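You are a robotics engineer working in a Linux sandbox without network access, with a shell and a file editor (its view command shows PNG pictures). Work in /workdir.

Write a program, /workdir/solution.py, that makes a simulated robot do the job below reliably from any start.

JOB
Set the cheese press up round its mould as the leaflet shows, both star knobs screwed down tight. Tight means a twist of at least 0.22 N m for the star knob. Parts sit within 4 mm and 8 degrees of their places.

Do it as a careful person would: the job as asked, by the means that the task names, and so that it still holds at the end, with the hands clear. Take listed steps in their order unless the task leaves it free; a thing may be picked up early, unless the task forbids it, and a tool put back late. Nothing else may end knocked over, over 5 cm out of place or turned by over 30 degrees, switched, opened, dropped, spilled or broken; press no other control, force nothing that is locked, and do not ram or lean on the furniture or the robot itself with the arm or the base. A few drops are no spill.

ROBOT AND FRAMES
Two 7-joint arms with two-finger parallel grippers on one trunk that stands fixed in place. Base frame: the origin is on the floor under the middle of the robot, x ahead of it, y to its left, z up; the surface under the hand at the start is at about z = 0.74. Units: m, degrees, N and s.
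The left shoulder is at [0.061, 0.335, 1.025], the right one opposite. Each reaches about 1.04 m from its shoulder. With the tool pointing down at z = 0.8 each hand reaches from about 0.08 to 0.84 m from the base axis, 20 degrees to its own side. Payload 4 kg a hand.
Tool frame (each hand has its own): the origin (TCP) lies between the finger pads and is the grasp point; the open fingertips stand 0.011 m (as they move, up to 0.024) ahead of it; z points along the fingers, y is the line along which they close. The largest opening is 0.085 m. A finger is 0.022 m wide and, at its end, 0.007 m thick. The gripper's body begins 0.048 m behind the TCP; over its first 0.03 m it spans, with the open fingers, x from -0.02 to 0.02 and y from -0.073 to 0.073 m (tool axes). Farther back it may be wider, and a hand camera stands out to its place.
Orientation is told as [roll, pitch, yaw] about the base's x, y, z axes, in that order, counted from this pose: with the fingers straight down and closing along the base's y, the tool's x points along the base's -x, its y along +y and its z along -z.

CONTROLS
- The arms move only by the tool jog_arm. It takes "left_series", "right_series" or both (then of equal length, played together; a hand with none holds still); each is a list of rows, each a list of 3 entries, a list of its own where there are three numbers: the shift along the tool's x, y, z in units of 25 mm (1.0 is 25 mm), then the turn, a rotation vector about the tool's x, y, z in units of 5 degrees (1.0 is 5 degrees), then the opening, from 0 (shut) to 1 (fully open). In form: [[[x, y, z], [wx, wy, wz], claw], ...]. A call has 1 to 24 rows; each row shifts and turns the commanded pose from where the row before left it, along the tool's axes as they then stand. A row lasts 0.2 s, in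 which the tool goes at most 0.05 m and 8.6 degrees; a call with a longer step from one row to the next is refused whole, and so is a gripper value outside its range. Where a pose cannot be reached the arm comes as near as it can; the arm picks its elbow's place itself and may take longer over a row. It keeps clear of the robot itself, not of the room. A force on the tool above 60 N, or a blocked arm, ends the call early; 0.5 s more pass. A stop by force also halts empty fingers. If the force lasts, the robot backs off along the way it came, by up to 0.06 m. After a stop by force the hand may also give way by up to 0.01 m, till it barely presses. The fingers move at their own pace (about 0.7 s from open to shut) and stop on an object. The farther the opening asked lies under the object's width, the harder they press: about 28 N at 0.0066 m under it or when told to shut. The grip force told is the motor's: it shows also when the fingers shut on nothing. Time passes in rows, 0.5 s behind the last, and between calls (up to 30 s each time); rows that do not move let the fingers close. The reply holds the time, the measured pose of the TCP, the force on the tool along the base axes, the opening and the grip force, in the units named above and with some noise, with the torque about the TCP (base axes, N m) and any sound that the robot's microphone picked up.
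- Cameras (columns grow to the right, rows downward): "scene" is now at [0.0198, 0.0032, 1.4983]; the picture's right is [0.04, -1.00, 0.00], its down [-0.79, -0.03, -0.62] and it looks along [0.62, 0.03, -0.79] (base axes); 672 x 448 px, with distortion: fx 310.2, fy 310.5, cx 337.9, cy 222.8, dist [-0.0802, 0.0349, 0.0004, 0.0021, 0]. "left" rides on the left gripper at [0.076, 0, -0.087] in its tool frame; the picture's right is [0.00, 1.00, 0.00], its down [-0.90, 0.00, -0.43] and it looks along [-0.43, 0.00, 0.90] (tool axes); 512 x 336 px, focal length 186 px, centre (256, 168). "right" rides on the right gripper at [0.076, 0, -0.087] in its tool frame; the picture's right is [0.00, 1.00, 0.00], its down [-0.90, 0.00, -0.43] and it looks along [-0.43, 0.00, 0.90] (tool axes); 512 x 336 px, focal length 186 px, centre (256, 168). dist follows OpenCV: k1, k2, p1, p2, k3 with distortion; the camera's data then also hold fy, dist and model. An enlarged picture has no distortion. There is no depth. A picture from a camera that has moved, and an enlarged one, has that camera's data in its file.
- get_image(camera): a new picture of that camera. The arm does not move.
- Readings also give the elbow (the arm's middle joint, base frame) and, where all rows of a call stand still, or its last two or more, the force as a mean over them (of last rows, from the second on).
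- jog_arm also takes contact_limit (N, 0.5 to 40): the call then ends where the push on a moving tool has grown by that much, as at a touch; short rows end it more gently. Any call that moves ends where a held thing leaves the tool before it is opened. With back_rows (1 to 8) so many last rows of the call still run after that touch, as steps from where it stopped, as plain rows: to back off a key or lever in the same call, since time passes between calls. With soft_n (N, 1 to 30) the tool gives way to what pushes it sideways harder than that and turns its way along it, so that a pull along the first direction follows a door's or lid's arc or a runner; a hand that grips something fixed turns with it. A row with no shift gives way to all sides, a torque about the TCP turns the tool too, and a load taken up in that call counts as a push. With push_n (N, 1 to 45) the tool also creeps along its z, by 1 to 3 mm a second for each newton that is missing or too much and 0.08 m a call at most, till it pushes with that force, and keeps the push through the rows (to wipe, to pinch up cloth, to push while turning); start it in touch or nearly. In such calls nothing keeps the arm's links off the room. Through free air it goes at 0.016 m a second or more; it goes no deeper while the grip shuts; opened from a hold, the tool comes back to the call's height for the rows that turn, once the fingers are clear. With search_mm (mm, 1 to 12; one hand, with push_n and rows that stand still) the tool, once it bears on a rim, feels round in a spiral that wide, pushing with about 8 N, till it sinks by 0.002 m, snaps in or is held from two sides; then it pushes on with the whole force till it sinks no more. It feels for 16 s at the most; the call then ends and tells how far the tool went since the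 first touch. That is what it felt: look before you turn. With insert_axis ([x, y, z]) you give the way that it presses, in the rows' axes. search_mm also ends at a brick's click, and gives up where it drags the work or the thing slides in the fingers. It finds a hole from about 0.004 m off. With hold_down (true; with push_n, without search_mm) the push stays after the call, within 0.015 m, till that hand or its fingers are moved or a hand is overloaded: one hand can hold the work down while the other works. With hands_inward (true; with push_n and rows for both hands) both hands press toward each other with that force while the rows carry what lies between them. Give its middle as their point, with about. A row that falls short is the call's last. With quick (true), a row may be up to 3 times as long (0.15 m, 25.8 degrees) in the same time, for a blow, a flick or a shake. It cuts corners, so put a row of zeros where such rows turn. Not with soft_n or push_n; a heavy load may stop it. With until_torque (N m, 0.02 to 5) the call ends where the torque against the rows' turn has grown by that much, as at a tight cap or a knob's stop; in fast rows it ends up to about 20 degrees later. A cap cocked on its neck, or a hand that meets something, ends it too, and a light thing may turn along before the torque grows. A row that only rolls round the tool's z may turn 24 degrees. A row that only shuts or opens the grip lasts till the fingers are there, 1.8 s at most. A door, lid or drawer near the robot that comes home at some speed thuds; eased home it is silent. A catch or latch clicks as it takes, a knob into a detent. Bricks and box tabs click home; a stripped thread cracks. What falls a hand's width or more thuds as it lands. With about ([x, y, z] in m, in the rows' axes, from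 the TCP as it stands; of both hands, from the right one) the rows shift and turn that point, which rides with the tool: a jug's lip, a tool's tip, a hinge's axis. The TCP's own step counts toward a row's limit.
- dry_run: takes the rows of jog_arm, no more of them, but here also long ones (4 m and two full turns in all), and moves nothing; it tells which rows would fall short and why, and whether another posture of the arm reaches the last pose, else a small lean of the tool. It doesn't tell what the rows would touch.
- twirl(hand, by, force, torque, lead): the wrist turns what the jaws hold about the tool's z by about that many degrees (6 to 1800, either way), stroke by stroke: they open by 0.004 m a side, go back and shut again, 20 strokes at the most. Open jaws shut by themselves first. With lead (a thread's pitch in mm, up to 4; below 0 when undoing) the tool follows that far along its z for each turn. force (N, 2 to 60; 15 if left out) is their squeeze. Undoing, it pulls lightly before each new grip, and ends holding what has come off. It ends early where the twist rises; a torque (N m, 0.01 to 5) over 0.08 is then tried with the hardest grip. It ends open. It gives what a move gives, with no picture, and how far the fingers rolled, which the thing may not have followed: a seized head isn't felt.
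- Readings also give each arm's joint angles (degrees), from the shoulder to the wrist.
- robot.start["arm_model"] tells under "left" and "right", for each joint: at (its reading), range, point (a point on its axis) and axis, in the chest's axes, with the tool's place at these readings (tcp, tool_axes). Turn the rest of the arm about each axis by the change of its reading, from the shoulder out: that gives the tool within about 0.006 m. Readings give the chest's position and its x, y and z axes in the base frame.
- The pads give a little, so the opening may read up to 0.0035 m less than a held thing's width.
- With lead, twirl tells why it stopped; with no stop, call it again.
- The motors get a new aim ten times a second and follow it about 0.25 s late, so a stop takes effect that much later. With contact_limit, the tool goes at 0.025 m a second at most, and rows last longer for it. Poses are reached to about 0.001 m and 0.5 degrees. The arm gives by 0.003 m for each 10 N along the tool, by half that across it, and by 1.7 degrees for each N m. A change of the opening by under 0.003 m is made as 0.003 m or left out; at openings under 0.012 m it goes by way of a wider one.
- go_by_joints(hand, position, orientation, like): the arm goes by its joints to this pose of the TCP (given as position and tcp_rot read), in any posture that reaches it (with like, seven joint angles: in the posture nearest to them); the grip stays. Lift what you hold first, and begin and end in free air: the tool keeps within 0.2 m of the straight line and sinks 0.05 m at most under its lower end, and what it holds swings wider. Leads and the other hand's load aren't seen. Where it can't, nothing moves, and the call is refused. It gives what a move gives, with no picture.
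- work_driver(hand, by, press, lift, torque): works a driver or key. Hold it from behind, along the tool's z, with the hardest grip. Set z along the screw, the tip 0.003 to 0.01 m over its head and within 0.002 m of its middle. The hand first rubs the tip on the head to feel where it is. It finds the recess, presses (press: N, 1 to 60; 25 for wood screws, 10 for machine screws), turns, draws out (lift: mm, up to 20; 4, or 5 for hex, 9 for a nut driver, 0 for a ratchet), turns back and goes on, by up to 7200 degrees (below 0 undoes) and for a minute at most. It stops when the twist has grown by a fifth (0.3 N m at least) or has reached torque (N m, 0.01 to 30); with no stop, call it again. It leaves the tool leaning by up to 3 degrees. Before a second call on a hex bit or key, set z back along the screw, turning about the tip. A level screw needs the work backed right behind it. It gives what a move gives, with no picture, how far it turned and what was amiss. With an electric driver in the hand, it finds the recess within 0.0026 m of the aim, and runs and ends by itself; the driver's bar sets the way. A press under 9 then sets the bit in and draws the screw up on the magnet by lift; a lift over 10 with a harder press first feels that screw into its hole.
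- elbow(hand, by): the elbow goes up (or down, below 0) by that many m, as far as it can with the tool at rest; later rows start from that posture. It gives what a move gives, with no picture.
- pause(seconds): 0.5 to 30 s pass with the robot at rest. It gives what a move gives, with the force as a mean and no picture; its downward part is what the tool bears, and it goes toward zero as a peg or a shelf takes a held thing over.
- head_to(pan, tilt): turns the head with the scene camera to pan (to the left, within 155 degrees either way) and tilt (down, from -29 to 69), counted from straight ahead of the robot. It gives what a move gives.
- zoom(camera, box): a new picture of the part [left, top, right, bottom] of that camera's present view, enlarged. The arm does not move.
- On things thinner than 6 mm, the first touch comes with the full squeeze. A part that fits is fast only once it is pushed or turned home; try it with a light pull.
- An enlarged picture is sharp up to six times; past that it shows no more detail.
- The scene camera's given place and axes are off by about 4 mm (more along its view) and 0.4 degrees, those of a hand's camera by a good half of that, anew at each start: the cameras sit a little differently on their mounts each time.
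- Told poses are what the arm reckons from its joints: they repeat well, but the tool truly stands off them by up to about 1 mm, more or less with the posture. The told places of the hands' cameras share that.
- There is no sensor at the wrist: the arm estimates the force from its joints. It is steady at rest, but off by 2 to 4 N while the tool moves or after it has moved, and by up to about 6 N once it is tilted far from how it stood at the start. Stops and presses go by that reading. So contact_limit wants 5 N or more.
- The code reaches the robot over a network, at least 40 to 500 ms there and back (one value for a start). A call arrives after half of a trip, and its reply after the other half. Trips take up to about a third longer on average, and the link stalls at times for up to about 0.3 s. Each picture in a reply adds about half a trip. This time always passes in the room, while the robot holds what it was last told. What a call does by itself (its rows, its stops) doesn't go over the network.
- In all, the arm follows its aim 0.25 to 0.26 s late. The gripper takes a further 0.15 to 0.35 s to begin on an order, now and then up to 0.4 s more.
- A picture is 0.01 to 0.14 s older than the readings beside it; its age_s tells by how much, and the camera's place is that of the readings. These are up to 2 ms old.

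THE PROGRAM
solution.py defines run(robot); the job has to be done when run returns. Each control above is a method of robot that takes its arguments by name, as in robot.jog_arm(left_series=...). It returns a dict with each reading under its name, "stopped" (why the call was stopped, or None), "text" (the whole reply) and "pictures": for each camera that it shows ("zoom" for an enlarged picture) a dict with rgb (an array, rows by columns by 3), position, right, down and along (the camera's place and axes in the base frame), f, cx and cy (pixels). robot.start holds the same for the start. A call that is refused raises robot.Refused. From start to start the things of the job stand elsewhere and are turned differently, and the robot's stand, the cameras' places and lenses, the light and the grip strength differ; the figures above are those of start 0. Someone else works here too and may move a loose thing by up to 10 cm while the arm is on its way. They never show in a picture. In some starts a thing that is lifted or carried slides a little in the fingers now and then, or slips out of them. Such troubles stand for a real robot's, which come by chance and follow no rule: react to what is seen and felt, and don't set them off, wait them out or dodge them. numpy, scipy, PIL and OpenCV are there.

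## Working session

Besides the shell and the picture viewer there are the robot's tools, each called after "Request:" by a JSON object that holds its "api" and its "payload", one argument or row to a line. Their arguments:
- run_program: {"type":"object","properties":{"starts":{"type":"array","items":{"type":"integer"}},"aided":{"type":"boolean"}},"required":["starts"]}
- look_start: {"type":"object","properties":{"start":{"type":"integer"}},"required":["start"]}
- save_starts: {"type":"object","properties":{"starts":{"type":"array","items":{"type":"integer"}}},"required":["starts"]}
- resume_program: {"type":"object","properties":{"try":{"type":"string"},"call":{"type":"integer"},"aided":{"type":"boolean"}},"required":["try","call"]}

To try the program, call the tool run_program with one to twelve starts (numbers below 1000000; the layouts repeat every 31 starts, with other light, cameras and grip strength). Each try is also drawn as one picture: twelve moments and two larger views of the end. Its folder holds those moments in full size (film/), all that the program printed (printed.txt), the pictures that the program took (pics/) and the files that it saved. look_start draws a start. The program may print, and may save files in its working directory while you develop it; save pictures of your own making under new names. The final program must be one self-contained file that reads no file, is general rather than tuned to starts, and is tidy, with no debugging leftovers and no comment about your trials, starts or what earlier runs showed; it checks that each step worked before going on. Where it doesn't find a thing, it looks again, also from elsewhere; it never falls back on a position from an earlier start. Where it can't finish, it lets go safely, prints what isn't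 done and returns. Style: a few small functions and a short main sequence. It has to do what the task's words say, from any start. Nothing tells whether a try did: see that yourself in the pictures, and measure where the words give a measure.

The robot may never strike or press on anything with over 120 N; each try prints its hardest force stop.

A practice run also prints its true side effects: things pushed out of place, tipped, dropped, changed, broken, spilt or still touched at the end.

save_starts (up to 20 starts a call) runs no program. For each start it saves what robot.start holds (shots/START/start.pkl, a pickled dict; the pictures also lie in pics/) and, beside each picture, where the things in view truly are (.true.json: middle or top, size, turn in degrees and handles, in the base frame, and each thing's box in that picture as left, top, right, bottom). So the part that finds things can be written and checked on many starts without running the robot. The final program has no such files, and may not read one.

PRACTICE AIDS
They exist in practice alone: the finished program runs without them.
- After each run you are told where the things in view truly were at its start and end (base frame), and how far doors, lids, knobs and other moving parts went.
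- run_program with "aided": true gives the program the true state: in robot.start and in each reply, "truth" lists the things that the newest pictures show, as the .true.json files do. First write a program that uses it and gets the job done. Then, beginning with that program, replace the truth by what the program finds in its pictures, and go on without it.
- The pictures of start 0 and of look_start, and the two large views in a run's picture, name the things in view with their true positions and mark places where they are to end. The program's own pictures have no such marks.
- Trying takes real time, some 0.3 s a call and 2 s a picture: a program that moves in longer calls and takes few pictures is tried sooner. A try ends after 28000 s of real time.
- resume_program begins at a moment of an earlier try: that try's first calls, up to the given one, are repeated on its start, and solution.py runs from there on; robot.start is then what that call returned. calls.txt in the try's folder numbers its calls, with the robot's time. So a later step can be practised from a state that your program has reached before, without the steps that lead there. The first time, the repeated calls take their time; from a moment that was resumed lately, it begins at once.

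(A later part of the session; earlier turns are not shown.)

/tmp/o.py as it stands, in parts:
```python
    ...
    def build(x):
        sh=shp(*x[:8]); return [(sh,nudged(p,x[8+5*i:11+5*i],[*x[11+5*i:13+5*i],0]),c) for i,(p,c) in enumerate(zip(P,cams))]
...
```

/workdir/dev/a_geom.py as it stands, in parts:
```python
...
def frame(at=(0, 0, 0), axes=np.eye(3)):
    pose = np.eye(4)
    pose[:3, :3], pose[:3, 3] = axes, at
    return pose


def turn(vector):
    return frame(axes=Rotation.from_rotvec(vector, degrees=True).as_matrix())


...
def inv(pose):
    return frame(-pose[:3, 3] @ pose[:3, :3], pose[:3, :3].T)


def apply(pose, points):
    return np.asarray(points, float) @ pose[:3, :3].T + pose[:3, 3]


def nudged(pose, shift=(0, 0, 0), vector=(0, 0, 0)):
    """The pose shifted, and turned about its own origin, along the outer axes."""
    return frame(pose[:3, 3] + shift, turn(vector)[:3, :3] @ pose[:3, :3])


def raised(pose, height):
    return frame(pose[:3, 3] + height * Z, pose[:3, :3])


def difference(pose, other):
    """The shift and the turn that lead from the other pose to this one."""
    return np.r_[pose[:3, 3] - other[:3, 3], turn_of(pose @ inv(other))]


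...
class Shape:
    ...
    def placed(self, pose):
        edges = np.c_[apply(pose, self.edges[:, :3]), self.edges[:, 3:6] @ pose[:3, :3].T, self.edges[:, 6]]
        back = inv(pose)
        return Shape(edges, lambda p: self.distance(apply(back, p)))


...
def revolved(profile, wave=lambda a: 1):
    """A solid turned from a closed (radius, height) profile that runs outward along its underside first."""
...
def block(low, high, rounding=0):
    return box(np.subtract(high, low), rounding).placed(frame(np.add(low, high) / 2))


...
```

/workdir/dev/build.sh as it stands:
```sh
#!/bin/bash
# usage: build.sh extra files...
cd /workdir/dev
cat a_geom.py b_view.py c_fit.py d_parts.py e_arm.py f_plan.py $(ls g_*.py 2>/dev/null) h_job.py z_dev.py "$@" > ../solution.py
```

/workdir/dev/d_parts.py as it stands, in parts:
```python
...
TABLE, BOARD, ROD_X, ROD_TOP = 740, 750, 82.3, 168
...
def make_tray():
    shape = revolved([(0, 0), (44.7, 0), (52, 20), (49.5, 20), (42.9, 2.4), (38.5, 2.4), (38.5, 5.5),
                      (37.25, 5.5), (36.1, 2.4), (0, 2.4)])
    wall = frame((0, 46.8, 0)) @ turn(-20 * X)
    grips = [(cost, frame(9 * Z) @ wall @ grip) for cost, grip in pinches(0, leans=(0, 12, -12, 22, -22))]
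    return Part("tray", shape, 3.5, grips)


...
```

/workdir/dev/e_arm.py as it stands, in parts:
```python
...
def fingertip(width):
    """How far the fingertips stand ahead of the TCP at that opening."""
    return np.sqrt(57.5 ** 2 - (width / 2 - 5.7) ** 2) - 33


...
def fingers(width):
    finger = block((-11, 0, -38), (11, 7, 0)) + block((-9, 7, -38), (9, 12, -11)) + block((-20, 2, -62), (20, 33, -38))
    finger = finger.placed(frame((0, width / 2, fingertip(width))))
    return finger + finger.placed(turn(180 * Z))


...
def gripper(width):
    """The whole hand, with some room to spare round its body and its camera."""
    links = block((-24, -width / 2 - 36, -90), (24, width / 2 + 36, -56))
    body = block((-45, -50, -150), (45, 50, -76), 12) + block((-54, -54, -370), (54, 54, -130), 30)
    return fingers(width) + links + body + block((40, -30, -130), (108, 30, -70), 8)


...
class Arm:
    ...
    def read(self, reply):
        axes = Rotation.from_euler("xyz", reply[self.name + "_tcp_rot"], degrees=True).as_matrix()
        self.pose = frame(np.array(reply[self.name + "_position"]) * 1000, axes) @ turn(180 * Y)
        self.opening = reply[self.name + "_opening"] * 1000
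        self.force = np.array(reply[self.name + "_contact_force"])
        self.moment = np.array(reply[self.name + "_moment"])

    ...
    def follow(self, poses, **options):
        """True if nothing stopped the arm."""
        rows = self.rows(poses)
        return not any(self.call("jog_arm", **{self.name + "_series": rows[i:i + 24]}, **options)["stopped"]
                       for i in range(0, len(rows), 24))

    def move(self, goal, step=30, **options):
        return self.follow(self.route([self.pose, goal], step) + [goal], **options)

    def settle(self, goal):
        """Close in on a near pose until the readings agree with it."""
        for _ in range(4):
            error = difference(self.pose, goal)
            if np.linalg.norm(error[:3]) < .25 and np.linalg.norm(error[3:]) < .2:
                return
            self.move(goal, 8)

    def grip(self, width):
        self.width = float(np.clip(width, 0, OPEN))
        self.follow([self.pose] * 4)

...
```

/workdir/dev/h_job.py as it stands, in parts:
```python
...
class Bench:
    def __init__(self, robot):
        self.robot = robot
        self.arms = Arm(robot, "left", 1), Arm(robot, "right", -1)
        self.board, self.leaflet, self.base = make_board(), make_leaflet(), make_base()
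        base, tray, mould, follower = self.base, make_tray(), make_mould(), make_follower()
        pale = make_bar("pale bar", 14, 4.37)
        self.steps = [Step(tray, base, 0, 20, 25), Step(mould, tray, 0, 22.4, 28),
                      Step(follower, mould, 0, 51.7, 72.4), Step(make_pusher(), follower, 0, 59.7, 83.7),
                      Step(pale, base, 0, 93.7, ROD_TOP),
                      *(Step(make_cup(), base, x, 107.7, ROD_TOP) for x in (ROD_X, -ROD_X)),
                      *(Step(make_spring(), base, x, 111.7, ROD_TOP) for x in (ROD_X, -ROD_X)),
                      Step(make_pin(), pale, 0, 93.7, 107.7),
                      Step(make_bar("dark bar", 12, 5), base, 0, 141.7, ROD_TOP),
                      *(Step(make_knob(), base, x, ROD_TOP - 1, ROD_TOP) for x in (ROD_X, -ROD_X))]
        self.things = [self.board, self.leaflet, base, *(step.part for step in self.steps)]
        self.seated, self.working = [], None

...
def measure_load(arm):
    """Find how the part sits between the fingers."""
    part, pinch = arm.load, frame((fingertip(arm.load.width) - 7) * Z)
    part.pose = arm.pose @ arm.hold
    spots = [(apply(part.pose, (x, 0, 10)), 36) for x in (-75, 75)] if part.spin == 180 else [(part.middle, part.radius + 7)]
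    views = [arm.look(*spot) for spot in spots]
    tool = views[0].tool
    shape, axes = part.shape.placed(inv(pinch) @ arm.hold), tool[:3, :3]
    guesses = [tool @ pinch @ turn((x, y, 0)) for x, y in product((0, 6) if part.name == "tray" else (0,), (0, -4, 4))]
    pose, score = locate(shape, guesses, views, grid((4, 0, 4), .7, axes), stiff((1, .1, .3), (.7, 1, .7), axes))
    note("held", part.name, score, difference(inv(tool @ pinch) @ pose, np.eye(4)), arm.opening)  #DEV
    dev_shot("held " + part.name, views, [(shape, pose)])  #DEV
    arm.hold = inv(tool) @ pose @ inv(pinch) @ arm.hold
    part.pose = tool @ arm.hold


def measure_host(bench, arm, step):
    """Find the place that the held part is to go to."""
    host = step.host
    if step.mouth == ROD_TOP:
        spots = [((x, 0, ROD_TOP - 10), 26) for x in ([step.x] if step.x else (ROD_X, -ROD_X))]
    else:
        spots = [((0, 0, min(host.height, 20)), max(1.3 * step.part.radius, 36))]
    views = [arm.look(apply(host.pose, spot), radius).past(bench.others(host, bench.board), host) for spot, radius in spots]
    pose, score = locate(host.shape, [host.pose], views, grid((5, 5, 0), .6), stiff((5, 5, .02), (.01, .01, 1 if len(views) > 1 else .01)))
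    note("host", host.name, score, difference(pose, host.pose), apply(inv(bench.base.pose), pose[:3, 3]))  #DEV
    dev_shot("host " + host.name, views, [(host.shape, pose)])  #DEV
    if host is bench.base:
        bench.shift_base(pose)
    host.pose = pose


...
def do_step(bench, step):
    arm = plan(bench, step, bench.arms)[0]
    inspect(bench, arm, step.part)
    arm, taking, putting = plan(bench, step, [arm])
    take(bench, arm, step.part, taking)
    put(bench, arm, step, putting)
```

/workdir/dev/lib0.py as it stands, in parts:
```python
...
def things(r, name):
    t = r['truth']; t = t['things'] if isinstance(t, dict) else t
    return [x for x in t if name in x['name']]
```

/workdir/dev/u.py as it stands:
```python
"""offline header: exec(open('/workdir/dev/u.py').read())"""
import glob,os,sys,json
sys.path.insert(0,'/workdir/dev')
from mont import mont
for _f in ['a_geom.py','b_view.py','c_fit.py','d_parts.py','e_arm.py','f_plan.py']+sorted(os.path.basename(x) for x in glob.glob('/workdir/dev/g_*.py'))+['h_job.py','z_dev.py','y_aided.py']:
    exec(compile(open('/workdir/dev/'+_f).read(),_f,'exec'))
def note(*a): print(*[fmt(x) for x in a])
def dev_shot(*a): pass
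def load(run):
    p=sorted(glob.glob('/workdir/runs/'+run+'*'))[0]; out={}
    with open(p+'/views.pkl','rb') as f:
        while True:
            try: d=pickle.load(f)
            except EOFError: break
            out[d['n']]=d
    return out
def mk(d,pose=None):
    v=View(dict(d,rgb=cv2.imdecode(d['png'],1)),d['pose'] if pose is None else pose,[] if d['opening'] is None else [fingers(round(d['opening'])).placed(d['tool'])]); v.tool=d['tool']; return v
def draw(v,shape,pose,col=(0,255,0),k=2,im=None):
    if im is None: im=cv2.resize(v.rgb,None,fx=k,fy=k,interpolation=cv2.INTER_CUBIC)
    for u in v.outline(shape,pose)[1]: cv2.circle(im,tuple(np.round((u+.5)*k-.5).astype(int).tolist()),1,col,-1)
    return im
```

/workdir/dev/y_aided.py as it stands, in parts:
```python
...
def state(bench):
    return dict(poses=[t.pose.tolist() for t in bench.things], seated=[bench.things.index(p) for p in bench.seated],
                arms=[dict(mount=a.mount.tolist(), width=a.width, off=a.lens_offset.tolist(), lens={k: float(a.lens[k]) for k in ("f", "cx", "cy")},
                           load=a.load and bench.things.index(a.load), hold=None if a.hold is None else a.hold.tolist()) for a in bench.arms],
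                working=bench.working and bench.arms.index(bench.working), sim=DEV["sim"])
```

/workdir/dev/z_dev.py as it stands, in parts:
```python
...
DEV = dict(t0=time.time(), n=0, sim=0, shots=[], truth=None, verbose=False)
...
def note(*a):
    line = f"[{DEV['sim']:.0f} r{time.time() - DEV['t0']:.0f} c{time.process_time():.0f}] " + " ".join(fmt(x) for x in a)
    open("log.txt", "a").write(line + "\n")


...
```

View /tmp/m.png

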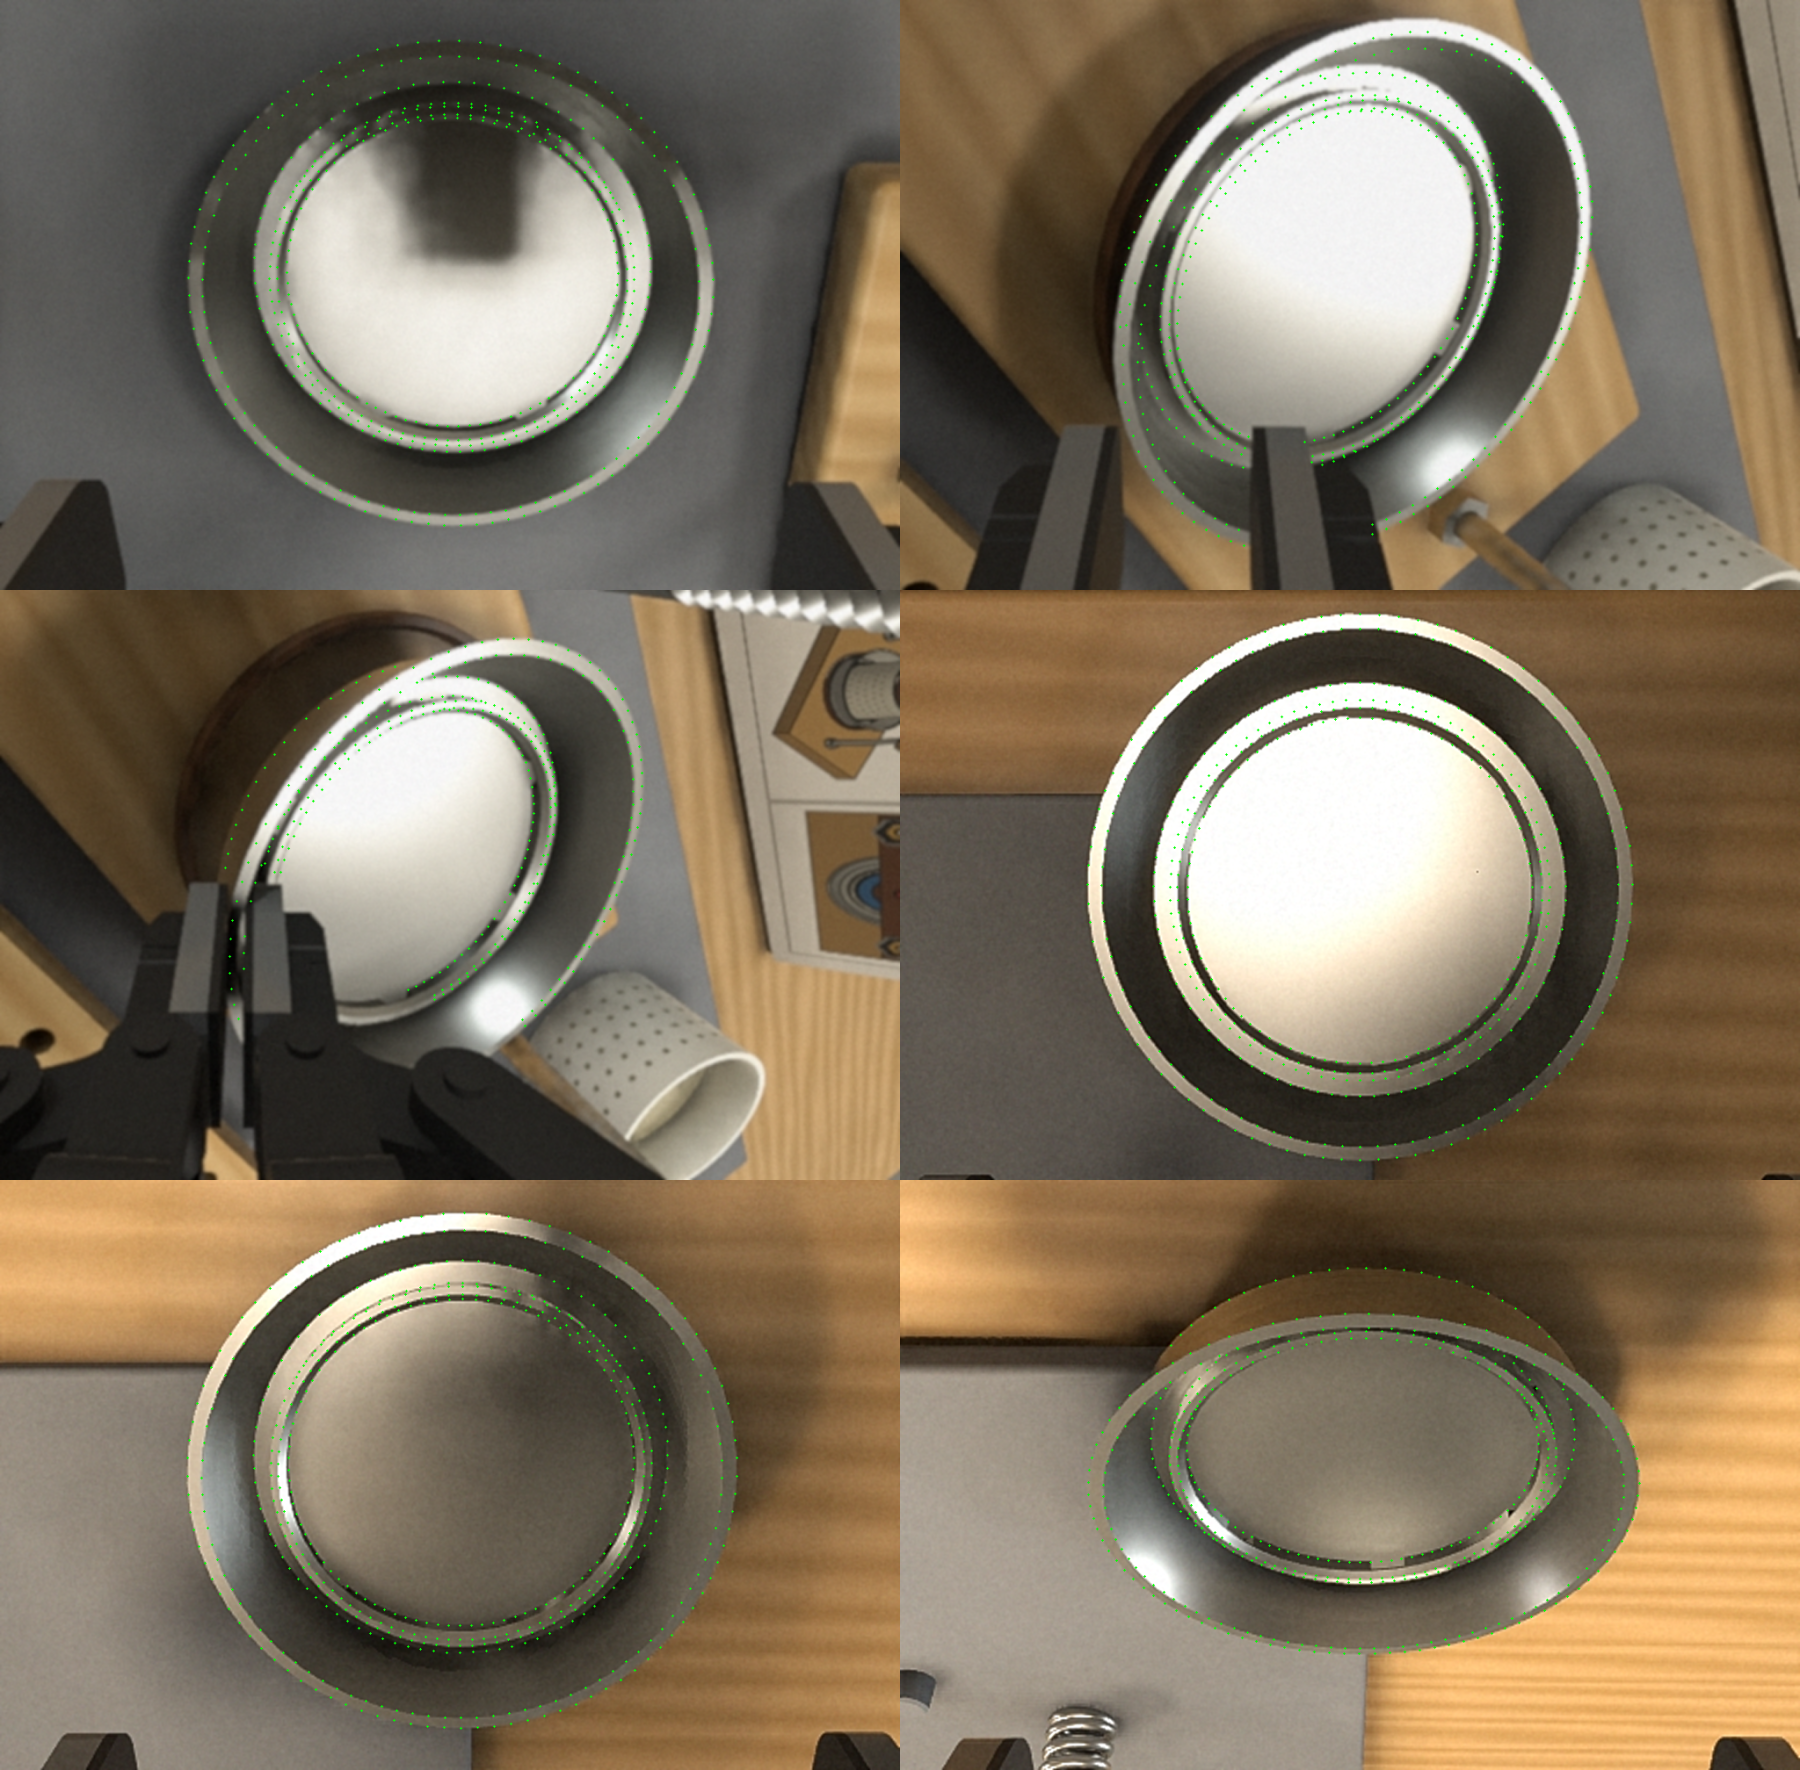

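```bash
cd /workdir && python3 - <<'E'
s=open('dev/d_parts.py').read()
s=s.replace('''revolved([(0, 0), (44.7, 0), (52, 20), (49.5, 20), (42.9, 2.4), (38.5, 2.4), (38.5, 5.5),
                      (37.25, 5.5), (36.1, 2.4), (0, 2.4)])''','''revolved([(0, 0), (44.6, 0), (52, 20), (49.3, 20), (42.4, 4.7), (38.4, 4.7), (38.4, 8.5),
                      (36.8, 8.5), (35.5, 4.7), (0, 4.7)])''')
s=s.replace('''wall = frame((0, 46.8, 0)) @ turn(-20 * X)
    grips = [(cost, frame(9 * Z) @ wall @ grip)''','''wall = frame((0, 46.4, 9.5)) @ turn(-22 * X)
    grips = [(cost, wall @ grip)''')
open('dev/d_parts.py','w').write(s)
s=open('dev/e_arm.py').read()
s=s.replace('''    finger = block((-11, 0, -38), (11, 7, 0)) + block((-9, 7, -38), (9, 12, -11)) + block((-20, 2, -62), (20, 33, -38))
    finger = finger.placed(frame((0, width / 2, fingertip(width))))
    return finger + finger.placed(turn(180 * Z))''','''    finger = block((-11, 0, -38), (11, 7, 0)) + block((-9, 7, -38), (9, 13, -11)) + block((-20, 0, -58), (20, 33, -38))
    link = block((-21, 7, -90), (21, width / 2 + 36, min(fingertip(width) - 50, -33)))
    finger = finger.placed(frame((0, width / 2, fingertip(width)))) + link
    return finger + finger.placed(turn(180 * Z)) + block((-24, -10, -90), (24, 10, -57))''')
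s=s.replace('''    links = block((-24, -width / 2 - 36, -90), (24, width / 2 + 36, -56))
''','').replace("fingers(width) + links + body","fingers(width) + body")
s=s.replace('''            error = difference(self.pose, goal)
''','''            error = difference(self.pose, goal)
            note("    settle", error)  #DEV
''')
open('dev/e_arm.py','w').write(s)
s=open('dev/h_job.py').read()
s=s.replace("0, 22.4, 28)","0, 24.8, 28.5)").replace("0, 51.7, 72.4)","0, 54.3, 74.8)").replace("0, 59.7, 83.7)","0, 62.5, 86.3)").replace("93.7","96.5").replace("107.7","110.5").replace("111.7","114.5").replace("141.7","144.5")
s=s.replace('''    spots = [(apply(part.pose, (x, 0, 10)), 36) for x in (-75, 75)] if part.spin == 180 else [(part.middle, part.radius + 7)]
''','''    spots = [(part.middle, part.radius + 7)]
    if part.spin == 180:
        spots = [(apply(part.pose, (x, 0, 10)), 32) for x in (0, 80 * np.sign(arm.hold[0, 0]))]
''')
s=s.replace('''    if step.mouth == ROD_TOP:
        spots = [((x, 0, ROD_TOP - 10), 26) for x in ([step.x] if step.x else (ROD_X, -ROD_X))]
    else:
        spots = [((0, 0, min(host.height, 20)), max(1.3 * step.part.radius, 36))]
''','''    spots = [((0, 0, 20), 110) if host is bench.base else ((0, 0, min(host.height, 20)), max(1.3 * step.part.radius, 36))]
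    if step.mouth == ROD_TOP:
        near = ROD_X * np.sign(apply(inv(host.pose) @ arm.pose, 76 * X)[0])
        spots.append(((step.x or near, 0, ROD_TOP - 10), 26))
''')
s=s.replace("1 if len(views) > 1 else .01","1 if host is bench.base else .01")
open('dev/h_job.py','w').write(s)
s=open('dev/y_aided.py').read()
s+='''

class Counted:
    """Counts calls so that a saved state knows where to resume."""
    def __init__(self, robot, first=0):
        self.robot, self.start, self.Refused, self.n, self.last_move = robot, robot.start, robot.Refused, first, first
    def __getattr__(self, name):
        def call(**k):
            self.n += 1
            if name not in ("zoom", "get_image", "dry_run"): self.last_move = self.n
            return getattr(self.robot, name)(**k)
        return call


def save_state(bench, tag):
    open("states.txt", "a").write(repr(dict(state(bench), tag=tag, call=bench.robot.last_move)) + "\\n")


def resumed(robot, st):
    robot = Counted(robot, st.get("call", 0))
    pics = {n: dict(a["lens"], rgb=np.zeros((336, 512, 3), np.uint8), right=X, down=Y, along=Z, position=Z) for n, a in zip(("left", "right"), st["arms"])}
    pics["scene"] = dict(st.get("scene") or {}, rgb=np.zeros((448, 672, 3), np.uint8))
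    robot.start = dict(robot.start, pictures=pics)
    bench = Bench(robot)
    for t, p in zip(bench.things, st["poses"]): t.pose = np.array(p)
    bench.seated = [bench.things[i] for i in st["seated"]]
    for arm, a in zip(bench.arms, st["arms"]):
        arm.mount, arm.width, arm.lens_offset = np.array(a["mount"]), a["width"], np.array(a["off"])
        arm.load = a["load"] and bench.things[a["load"]]; arm.hold = None if a["hold"] is None else np.array(a["hold"])
    bench.working = None if st["working"] is None else bench.arms[st["working"]]
    return bench
'''
open('dev/y_aided.py','w').write(s)
E
cat > dev/st.sh <<'E'
#!/bin/bash
# st.sh run line : write dev/state.py with that saved state
f=$(ls -d /workdir/runs/$1*|head -1)/states.txt
echo "STATE = $(sed -n ${2}p $f)" > /workdir/dev/state.py
python3 -c "exec(open('/workdir/dev/state.py').read()); print('$f',STATE.get('tag'),'call',STATE.get('call'),'sim',STATE['sim'])"
E
chmod +x dev/st.sh; dev/st.sh 010 4; echo 'STATE["call"]=112' >> dev/state.py
cat > dev/x2.py <<'E'


def run(robot):
    bench = resumed(robot, STATE)
    arm = bench.arms[0]
    arm.move(raised(arm.pose, 30)); arm.follow([arm.pose] * 3)
    p0 = arm.pose
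    for v in ([.3,0,0],[.3,0,0],[.3,0,0],[-.3,0,0],[-.3,0,0],[-.3,0,0],[0,.5,0],[0,.5,0],[0,-1,0],[0,0,.5],[0,0,-.5],[0,0,-.5],[2,0,0],[-2,0,0]):
        a = arm.pose; arm.follow([nudged(arm.pose, v)]); b = arm.pose; arm.call("pause", seconds=.5)
        note(v, difference(b, a), difference(arm.pose, a))
    for v in ([.3,0,0],[.3,0,0],[-.6,0,0],[0,.3,0],[0,-.3,0],[0,0,.3],[0,0,-.3]):
        a = arm.pose; arm.follow([nudged(arm.pose, (0,0,0), v)]); b = arm.pose; arm.call("pause", seconds=.5)
        note("turn", v, difference(b, a), difference(arm.pose, a))
    try:
        for i, step in enumerate(bench.steps[4:12]):
            do_step(bench, step)
            save_state(bench, step.part.name)
    except Trouble as e:
        note("TROUBLE", e); print("TROUBLE", e)
    print("real", time.time() - DEV["t0"], "cpu", time.process_time())
E
dev/build.sh y_aided.py state.py x2.py
```

```text
/workdir/runs/010_start10/states.txt None call None sim 254.4
```

Request:
{"api": "resume_program", "payload": {
  "try": "010_start10",
  "call": 112,
  "aided": true
}}

```text
start 10: the program ran to its end; ended at 747 s after 233 calls; force stops 0; side effects: press upper bar is still touched; picture: runs/011_start10/film.png
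truly, at the start (base frame, m): cheese press base middle [0.585, -0.11, 0.834], turned -90.0 degrees; whey tray middle [0.62, 0.075, 0.76], turned -90.0 degrees; filled cheese mould middle [0.63, -0.295, 0.775], turned -90.0 degrees; blue follower disc middle [0.601, -0.399, 0.766], turned -26.0 degrees; pusher block middle [0.644, 0.269, 0.767], turned -75.0 degrees; pale pressure bar middle [0.483, -0.11, 0.765], turned -90.0 degrees; red gauge pin middle [0.54, -0.3, 0.782], turned -90.0 degrees; spring cup middle [0.541, -0.259, 0.755], turned 173.0 degrees; steel spring middle [0.489, 0.12, 0.765], turned 50.0 degrees; spring cup middle [0.407, -0.26, 0.755], turned 15.0 degrees; steel spring middle [0.64, -0.478, 0.765], turned 56.0 degrees; dark top bar middle [0.43, -0.11, 0.764], turned -90.0 degrees; star knob middle [0.423, 0.129, 0.759], turned -174.0 degrees; star knob middle [0.549, -0.48, 0.759], turned 46.0 degrees; grey parts board middle [0.545, -0.11, 0.752], turned -90.0 degrees; cheese press leaflet middle [0.823, -0.132, 0.873], turned -88.0 degrees
truly, at the end (base frame, m): cheese press base middle [0.585, -0.11, 0.834], turned -90.0 degrees; whey tray middle [0.584, -0.109, 0.781], turned -1.0 degrees; filled cheese mould middle [0.583, -0.109, 0.8], turned -45.0 degrees; blue follower disc middle [0.582, -0.11, 0.821], turned -15.0 degrees; pusher block middle [0.582, -0.11, 0.83], turned -85.0 degrees; pale pressure bar middle [0.585, -0.11, 0.854], turned -90.0 degrees; red gauge pin middle [0.586, -0.106, 0.882], turned 119.0 degrees; spring cup middle [0.585, -0.028, 0.865], turned 15.0 degrees; steel spring middle [0.585, -0.028, 0.879], turned 1.0 degrees; spring cup middle [0.585, -0.192, 0.867], turned 45.0 degrees; steel spring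 middle [0.641, -0.477, 0.765], turned 56.0 degrees; dark top bar middle [0.585, -0.11, 0.92], turned -90.0 degrees; star knob middle [0.423, 0.129, 0.759], turned -174.0 degrees; star knob middle [0.549, -0.48, 0.759], turned 46.0 degrees; grey parts board middle [0.545, -0.11, 0.752], turned -90.0 degrees; cheese press leaflet middle [0.823, -0.132, 0.873], turned -88.0 degrees
TROUBLE the dark bar does not go in
real 1469.0943064689636 cpu 53.821980296
```

```bash
cd /workdir
grep -v "STOP" runs/011_start10/log.txt | cut -c1-200
```

```text
[260 r452 c1] [0.3, 0, 0] [0.  0.  0.1 0.  0.  0. ] [0.  0.  0.1 0.  0.  0. ]
[262 r455 c1] [0.3, 0, 0] [0. 0. 0. 0. 0. 0.] [0. 0. 0. 0. 0. 0.]
[265 r458 c1] [0.3, 0, 0] [0. 0. 0. 0. 0. 0.] [0. 0. 0. 0. 0. 0.]
[267 r460 c1] [-0.3, 0, 0] [0. 0. 0. 0. 0. 0.] [0. 0. 0. 0. 0. 0.]
[270 r463 c1] [-0.3, 0, 0] [0. 0. 0. 0. 0. 0.] [0. 0. 0. 0. 0. 0.]
[272 r466 c1] [-0.3, 0, 0] [0. 0. 0. 0. 0. 0.] [0. 0. 0. 0. 0. 0.]
[275 r469 c1] [0, 0.5, 0] [0.3 1.  0.  0.  0.  0. ] [0.2 0.8 0.2 0.  0.  0. ]
[277 r472 c1] [0, 0.5, 0] [0. 0. 0. 0. 0. 0.] [0.  0.1 0.  0.  0.  0. ]
[280 r475 c1] [0, -1, 0] [-0.3 -1.   0.1  0.   0.   0. ] [-0.2 -0.9 -0.1  0.   0.   0. ]
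[282 r478 c1] [0, 0, 0.5] [0. 0. 0. 0. 0. 0.] [0. 0. 0. 0. 0. 0.]
[285 r481 c1] [0, 0, -0.5] [0. 0. 0. 0. 0. 0.] [0. 0. 0. 0. 0. 0.]
[287 r484 c1] [0, 0, -0.5] [0. 0. 0. 0. 0. 0.] [0. 0. 0. 0. 0. 0.]
[290 r487 c1] [2, 0, 0] [2.1 0.7 0.  0.  0.  0. ] [2.  0.6 0.1 0.  0.  0. ]
[292 r490 c1] [-2, 0, 0] [-2.2 -0.3 -0.4  0.   0.   0. ] [-2.2 -0.2 -0.4  0.   0.   0. ]
[294 r493 c1] turn [0.3, 0, 0] [ 0.   0.  -0.1  0.   0.   0. ] [0. 0. 0. 0. 0. 0.]
[297 r496 c1] turn [0.3, 0, 0] [ 0.2  -0.2   0.1   0.5  -0.1   0.02] [ 0.   -0.1   0.    0.5  -0.1   0.02]
[299 r499 c1] turn [-0.6, 0, 0] [-0.1   0.2  -0.1  -0.5   0.1  -0.02] [ 0.    0.    0.   -0.5   0.1  -0.02]
[302 r503 c1] turn [0, 0.3, 0] [0. 0. 0. 0. 0. 0.] [0. 0. 0. 0. 0. 0.]
[304 r505 c1] turn [0, -0.3, 0] [0. 0. 0. 0. 0. 0.] [0. 0. 0. 0. 0. 0.]
[307 r508 c1] turn [0, 0, 0.3] [0. 0. 0. 0. 0. 0.] [0. 0. 0. 0. 0. 0.]
[309 r511 c1] turn [0, 0, -0.3] [0. 0. 0. 0. 0. 0.] [0.  0.1 0.  0.  0.  0. ]
[309 r513 c3] plan pale bar 3.48 (right 12.00 90.00 90.00)
[332 r542 c4] inspect pale bar 0.66 [ 481.06 -110.91  757.55] [ 0.31  0.9  -0.02]
[332 r543 c6] plan pale bar 3.41 (right 12.00 89.98 90.00)
[343 r555 c6]     settle [-0.46  0.48 -0.86  0.1   0.29 -0.01]
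[344 r557 c6]     settle [ 0.54  0.28  0.44  0.1  -0.2   0.08]
[345 r559 c6]     settle [-0.76 -0.62 -0.76  0.1  -0.2  -0.02]
[347 r560 c6]     settle [ 0.84  0.48  0.34 -0.3   0.39  0.  ]
[351 r572 c6] grip pale bar 28.00 [0.1 0.4 0.8]
[356 r590 c6] held pale bar 0.74 [ 0.66 -0.03  1.34 -0.05  0.78 -0.04] 28.00
[356 r595 c7] host base 0.44 [-0.37 -0.29  0.    0.    0.    0.12] [-0.29  0.37  0.  ]
[361 r602 c7]     settle [ 0.03  0.02 -0.49 -0.12  0.04 -0.17]
[362 r604 c7]     settle [ 0.13  0.32  0.61 -0.12  0.04 -0.17]
[364 r607 c7]     settle [-0.17 -0.88 -0.69 -0.12  0.04  0.33]
[365 r611 c7]     settle [ 0.03 -0.08  1.01  0.18  0.04 -0.17]
[374 r642 c7] lowered [0.73 0.32 0.01 0.18 0.04 0.43] [ 0.6  2.  -1.4] [ 1.1 -0.1  2.4] [-0.15  0.08  0.05]
[379 r651 c7] seated pale bar 0.78 [-0.62 -0.84 -0.62 -0.37 -0.12  0.09] [-0.42 -0.07 95.9 ] 0.21
[379 r655 c11] plan spring cup 3.41 (right 0.00 -112.00 90.12)
[399 r682 c13] inspect spring cup 0.59 [ 539.93 -259.09  751.5 ] [ 0.5  -0.62 -0.  ]
[399 r686 c16] plan spring cup 3.41 (right 0.00 -112.00 90.12)
[408 r697 c16]     settle [ 0.57 -0.81 -1.   -0.21 -0.24 -0.5 ]
[409 r698 c16]     settle [-0.23  0.39  0.4  -0.15  0.17  0.  ]
[411 r700 c16]     settle [-0.23  0.39  0.3  -0.15  0.17  0.  ]
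[412 r701 c16]     settle [-0.13 -0.41 -0.5   0.3  -0.34  0.  ]
[416 r709 c16] grip spring cup 26.90 [0.  0.9 0.5]
[428 r751 c18] held spring cup 0.78 [-0.84  0.    0.24  0.05 -0.54  0.  ] 26.90
[428 r757 c19] host base 0.64 [ 0.17 -0.02  0.   -0.   -0.    0.06] [-0.03 -0.17  0.  ]
[433 r764 c19]     settle [-0.31  0.31 -0.75 -0.04 -0.05 -0.02]
[434 r768 c19]     settle [-0.51  0.21  0.75 -0.04 -0.05 -0.02]
[436 r771 c19]     settle [ 0.29 -0.79 -0.15 -0.04 -0.05 -0.02]
[437 r775 c19]     settle [-0.11  0.61 -0.15 -0.04 -0.05 -0.02]
[446 r819 c19] lowered [ 0.89  0.41 -4.45 -0.14 -0.05 -0.02] [ 0.8  0.1 -1.3] [ 1.4 -0.9  3.4] [-0.04  0.3  -0.18]
[451 r830 c19] seated spring cup 0.81 [-1.31 -0.07 -0.58 -4.47  0.29 -0.  ] [ 82.58   0.39 105.47] 4.61
[451 r835 c24] plan spring cup 3.83 (right 12.00 15.00 45.18)
[467 r856 c25] inspect spring cup 0.67 [ 405.84 -259.98  751.21] [ 0.92 -0.15 -0.  ]
[467 r860 c30] plan spring cup 3.83 (right 12.00 15.00 45.18)
[477 r871 c30]     settle [-0.34 -0.41  0.24  0.28  0.08 -0.06]
[478 r872 c30]     settle [ 0.46 -0.01 -0.26 -0.3  -0.39 -0.01]
[480 r874 c30]     settle [-0.34  0.09 -0.26  0.28  0.08  0.04]
[481 r875 c30]     settle [-0.14  0.09 -0.16 -0.24  0.14 -0.06]
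[485 r880 c30] grip spring cup 28.00 [0.2 1.2 0.4]
[490 r893 c31] held spring cup 0.75 [-0.15  0.01  0.52 -0.22 -0.95  0.05] 28.00
[490 r898 c31] host base 0.65 [-0.69  0.62  0.   -0.   -0.   -0.23] [0.63 0.69 0.  ]
[495 r904 c31]     settle [ 0.55  0.02 -0.4  -0.2   0.01  0.2 ]
[496 r906 c31]     settle [ 0.55  0.12 -0.5  -0.2   0.02 -0.3 ]
[497 r909 c31]     settle [-0.65  0.12  0.8   0.29 -0.06 -0.26]
[499 r912 c31]     settle [ 0.25  0.02 -0.5   0.29 -0.06  0.24]
[508 r938 c31] lowered [ 1.05  0.52 -4.1  -0.06  0.01 -0.32] [0.6 0.7 0.5] [-0.1  0.   5. ] [-0.04  0.06 -0.18]
[512 r970 c31] seated spring cup 0.77 [-0.97 -0.16  4.37 -0.32  0.23 -0.  ] [-81.96  -0.07 110.76] 0.45
[512 r972 c33] plan spring 0.72 (left 0.00 -70.00 -90.05)
[532 r996 c35] inspect spring 0.48 [487.6  119.88 751.47] [ 0.62  0.99 29.62]
[532 r998 c36] plan spring 0.72 (left 0.00 -40.38 -90.05)
[541 r1007 c36]     settle [-0.1  -1.08 -0.16  0.09 -0.21 -0.12]
[543 r1009 c36]     settle [-0.5   0.52 -0.06 -0.32  0.4  -0.12]
[544 r1010 c36]     settle [ 0.2   0.42  0.44  0.09 -0.21 -0.12]
[545 r1012 c36]     settle [-0.5  -0.88 -0.76  0.13  0.15  0.18]
[549 r1022 c36] grip spring 22.00 [-0.5 -1.2  0.5]
[554 r1039 c37] held spring 0.45 [-0.02  0.02  0.05  0.07 -4.43 -0.  ] 22.00
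[554 r1043 c37] host base 0.58 [ 0.8   0.17 -0.   -0.    0.   -0.06] [ 0.17 -0.8  -0.  ]
[559 r1049 c37]     settle [-0.29  0.48 -0.16  0.13  0.03 -0.06]
[560 r1052 c37]     settle [ 0.61 -0.92 -0.06  0.23  0.03 -0.06]
[561 r1055 c37]     settle [-0.49  0.38  0.34 -0.37  0.03 -0.06]
[563 r1057 c37]     settle [-0.19  0.48 -0.56  0.23  0.03 -0.06]
[572 r1092 c37] lowered [ 0.61  0.48  1.44 -0.57 -0.18  0.56] [2.3 0.7 0.3] [2.7 0.1 2.3] [0.32 0.43 0.11]
[576 r1103 c37] seated spring 0.41 [-0.46  2.48  0.99  0.22 -0.62  0.02] [ 84.93  -0.26 116.94] 0.86
[576 r1107 c41] plan spring 1.27 (right 0.00 -64.00 74.89)
[599 r1136 c43] inspect spring 0.53 [ 638.51 -477.89  750.21] [  0.61   0.21 -29.85]
[599 r1141 c47] plan spring 1.27 (right 0.00 -93.85 74.89)
[612 r1155 c47]     settle [-0.31  0.19 -0.36  0.01  0.1  -0.25]
[613 r1157 c47]     settle [-0.11  0.09  0.04  0.   -0.    0.25]
[614 r1158 c47]     settle [-0.01  0.19  0.14  0.   -0.   -0.25]
[615 r1160 c47]     settle [-0.11  0.19  0.04  0.   -0.    0.25]
[619 r1172 c47] grip spring 22.00 [0.9 0.6 0.1]
[628 r1187 c48] held spring 0.04 [ 3.43 -0.    3.5  -0.03 -0.07 -0.  ] 14.00
[628 r1190 c48] host base 0.66 [-0.6  -0.25 -0.   -0.    0.    0.18] [-0.25  0.6  -0.  ]
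[632 r1193 c49]     settle [-0.8   0.69  0.04  0.21 -0.09  0.31]
[634 r1195 c49]     settle [ 0.2  -0.51  0.04  0.21 -0.09 -0.19]
[635 r1196 c49]     settle [ 0.5   0.09 -0.56 -0.27  0.04 -0.19]
[636 r1198 c49]     settle [-0.5   0.29  0.64 -0.3  -0.06  0.31]
[646 r1226 c49] lowered [ 0.7   0.39 -5.06  0.29  0.2   0.01] [0.9 0.3 0.3] [1.4 0.7 0.7] [-0.09  0.18 -0.07]
[650 r1239 c49] seated spring 0.24 [ 2.38  4.72 -1.99 -0.71 -0.06 -0.  ] [-77.02  -2.95 107.46] 0.44
[650 r1239 c49] plan pin 0.00 (right 0.00 -90.00 90.07)
[659 r1251 c50] inspect pin 0.64 [ 538.55 -300.08  750.86] [-0.06  0.03  0.  ]
[659 r1251 c50] plan pin 0.00 (right 0.00 -90.00 90.07)
[668 r1260 c50]     settle [-0.25 -0.02 -0.97 -0.    0.1   0.2 ]
[669 r1262 c50]     settle [-0.25 -0.12  0.33 -0.    0.1   0.2 ]
[670 r1263 c50]     settle [ 0.15 -0.12  0.13  0.    0.1  -0.3 ]
[671 r1265 c50]     settle [ 0.85  0.28  0.33 -0.1  -0.3   0.  ]
[675 r1275 c50] grip pin 8.00 [2.1 1.5 0.3]
[687 r1306 c51] held pin 0.65 [-0.83  0.01 -0.73  0.    0.26 -0.  ] 8.00
[687 r1309 c51] host pale bar 0.70 [ 0.55 -0.58  0.   -0.   -0.   -0.  ] [-0.99 -0.62 95.9 ]
[690 r1312 c51]     settle [-0.11  0.13 -0.53 -0.03 -0.2   0.43]
[691 r1316 c51]     settle [-0.11  0.13 -0.53 -0.04 -0.1  -0.07]
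[693 r1319 c51]     settle [-0.21  0.33  1.37  0.06  0.3  -0.07]
[694 r1322 c51]     settle [-0.11 -0.17 -1.13 -0.04 -0.2  -0.07]
[699 r1345 c51] lowered [-0.11  0.43  4.07  0.06  0.3  -0.07] [ 0.1  1.3 -0.3] [ 0.7 -0.8  0.7] [ 0.03  0.24 -0.07]
[704 r1365 c52] seated pin 0.32 [ 0.05  5.11 -0.52 -0.16  1.37  0.  ] [  4.62  -0.22 100.04] 1.68
[704 r1365 c52] plan dark bar 0.10 (right 0.00 90.00 90.07)
[712 r1377 c52] inspect dark bar 0.69 [ 428.28 -110.78  757.85] [ 0.21 -0.36 -0.02]
[712 r1377 c53] plan dark bar 0.10 (right 0.00 89.98 90.07)
[720 r1387 c53]     settle [-0.48 -0.02 -0.9  -0.1   0.2   0.12]
[721 r1389 c53]     settle [ 0.02  0.08  0.4  -0.1  -0.4  -0.38]
[722 r1390 c53]     settle [ 0.12  0.08  0.3  -0.    0.1   0.12]
[724 r1392 c53]     settle [-0.08  0.28 -0.7  -0.1   0.1   0.12]
[727 r1403 c53] grip dark bar 28.00 [ 1.2  0.8 -0.1]
[732 r1429 c53] held dark bar 0.57 [ 0.25 -0.03  0.69  0.05  0.42 -0.07] 28.00
[732 r1434 c54] host base 0.53 [ 0.17 -0.49  0.    0.   -0.   -0.01] [-0.49 -0.17  0.  ]
[738 r1442 c54]     settle [ 0.22  0.15 -0.29  0.42  0.05  0.21]
[739 r1445 c54]     settle [ 0.22  0.35 -0.59 -0.08  0.15  0.21]
[740 r1448 c54]     settle [ 0.42  0.15  0.51 -0.08  0.15 -0.29]
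[742 r1451 c54]     settle [-0.38 -0.15 -0.49 -0.18 -0.35  0.22]
[746 r1469 c54] lowered [ 0.72  0.15 19.41 -0.08  0.15  0.21] [0.6 1.  0.2] [0.9 1.3 0.7] [-0.27  0.33 -0.03]
[746 r1469 c54] TROUBLE the dark bar does not go in
```

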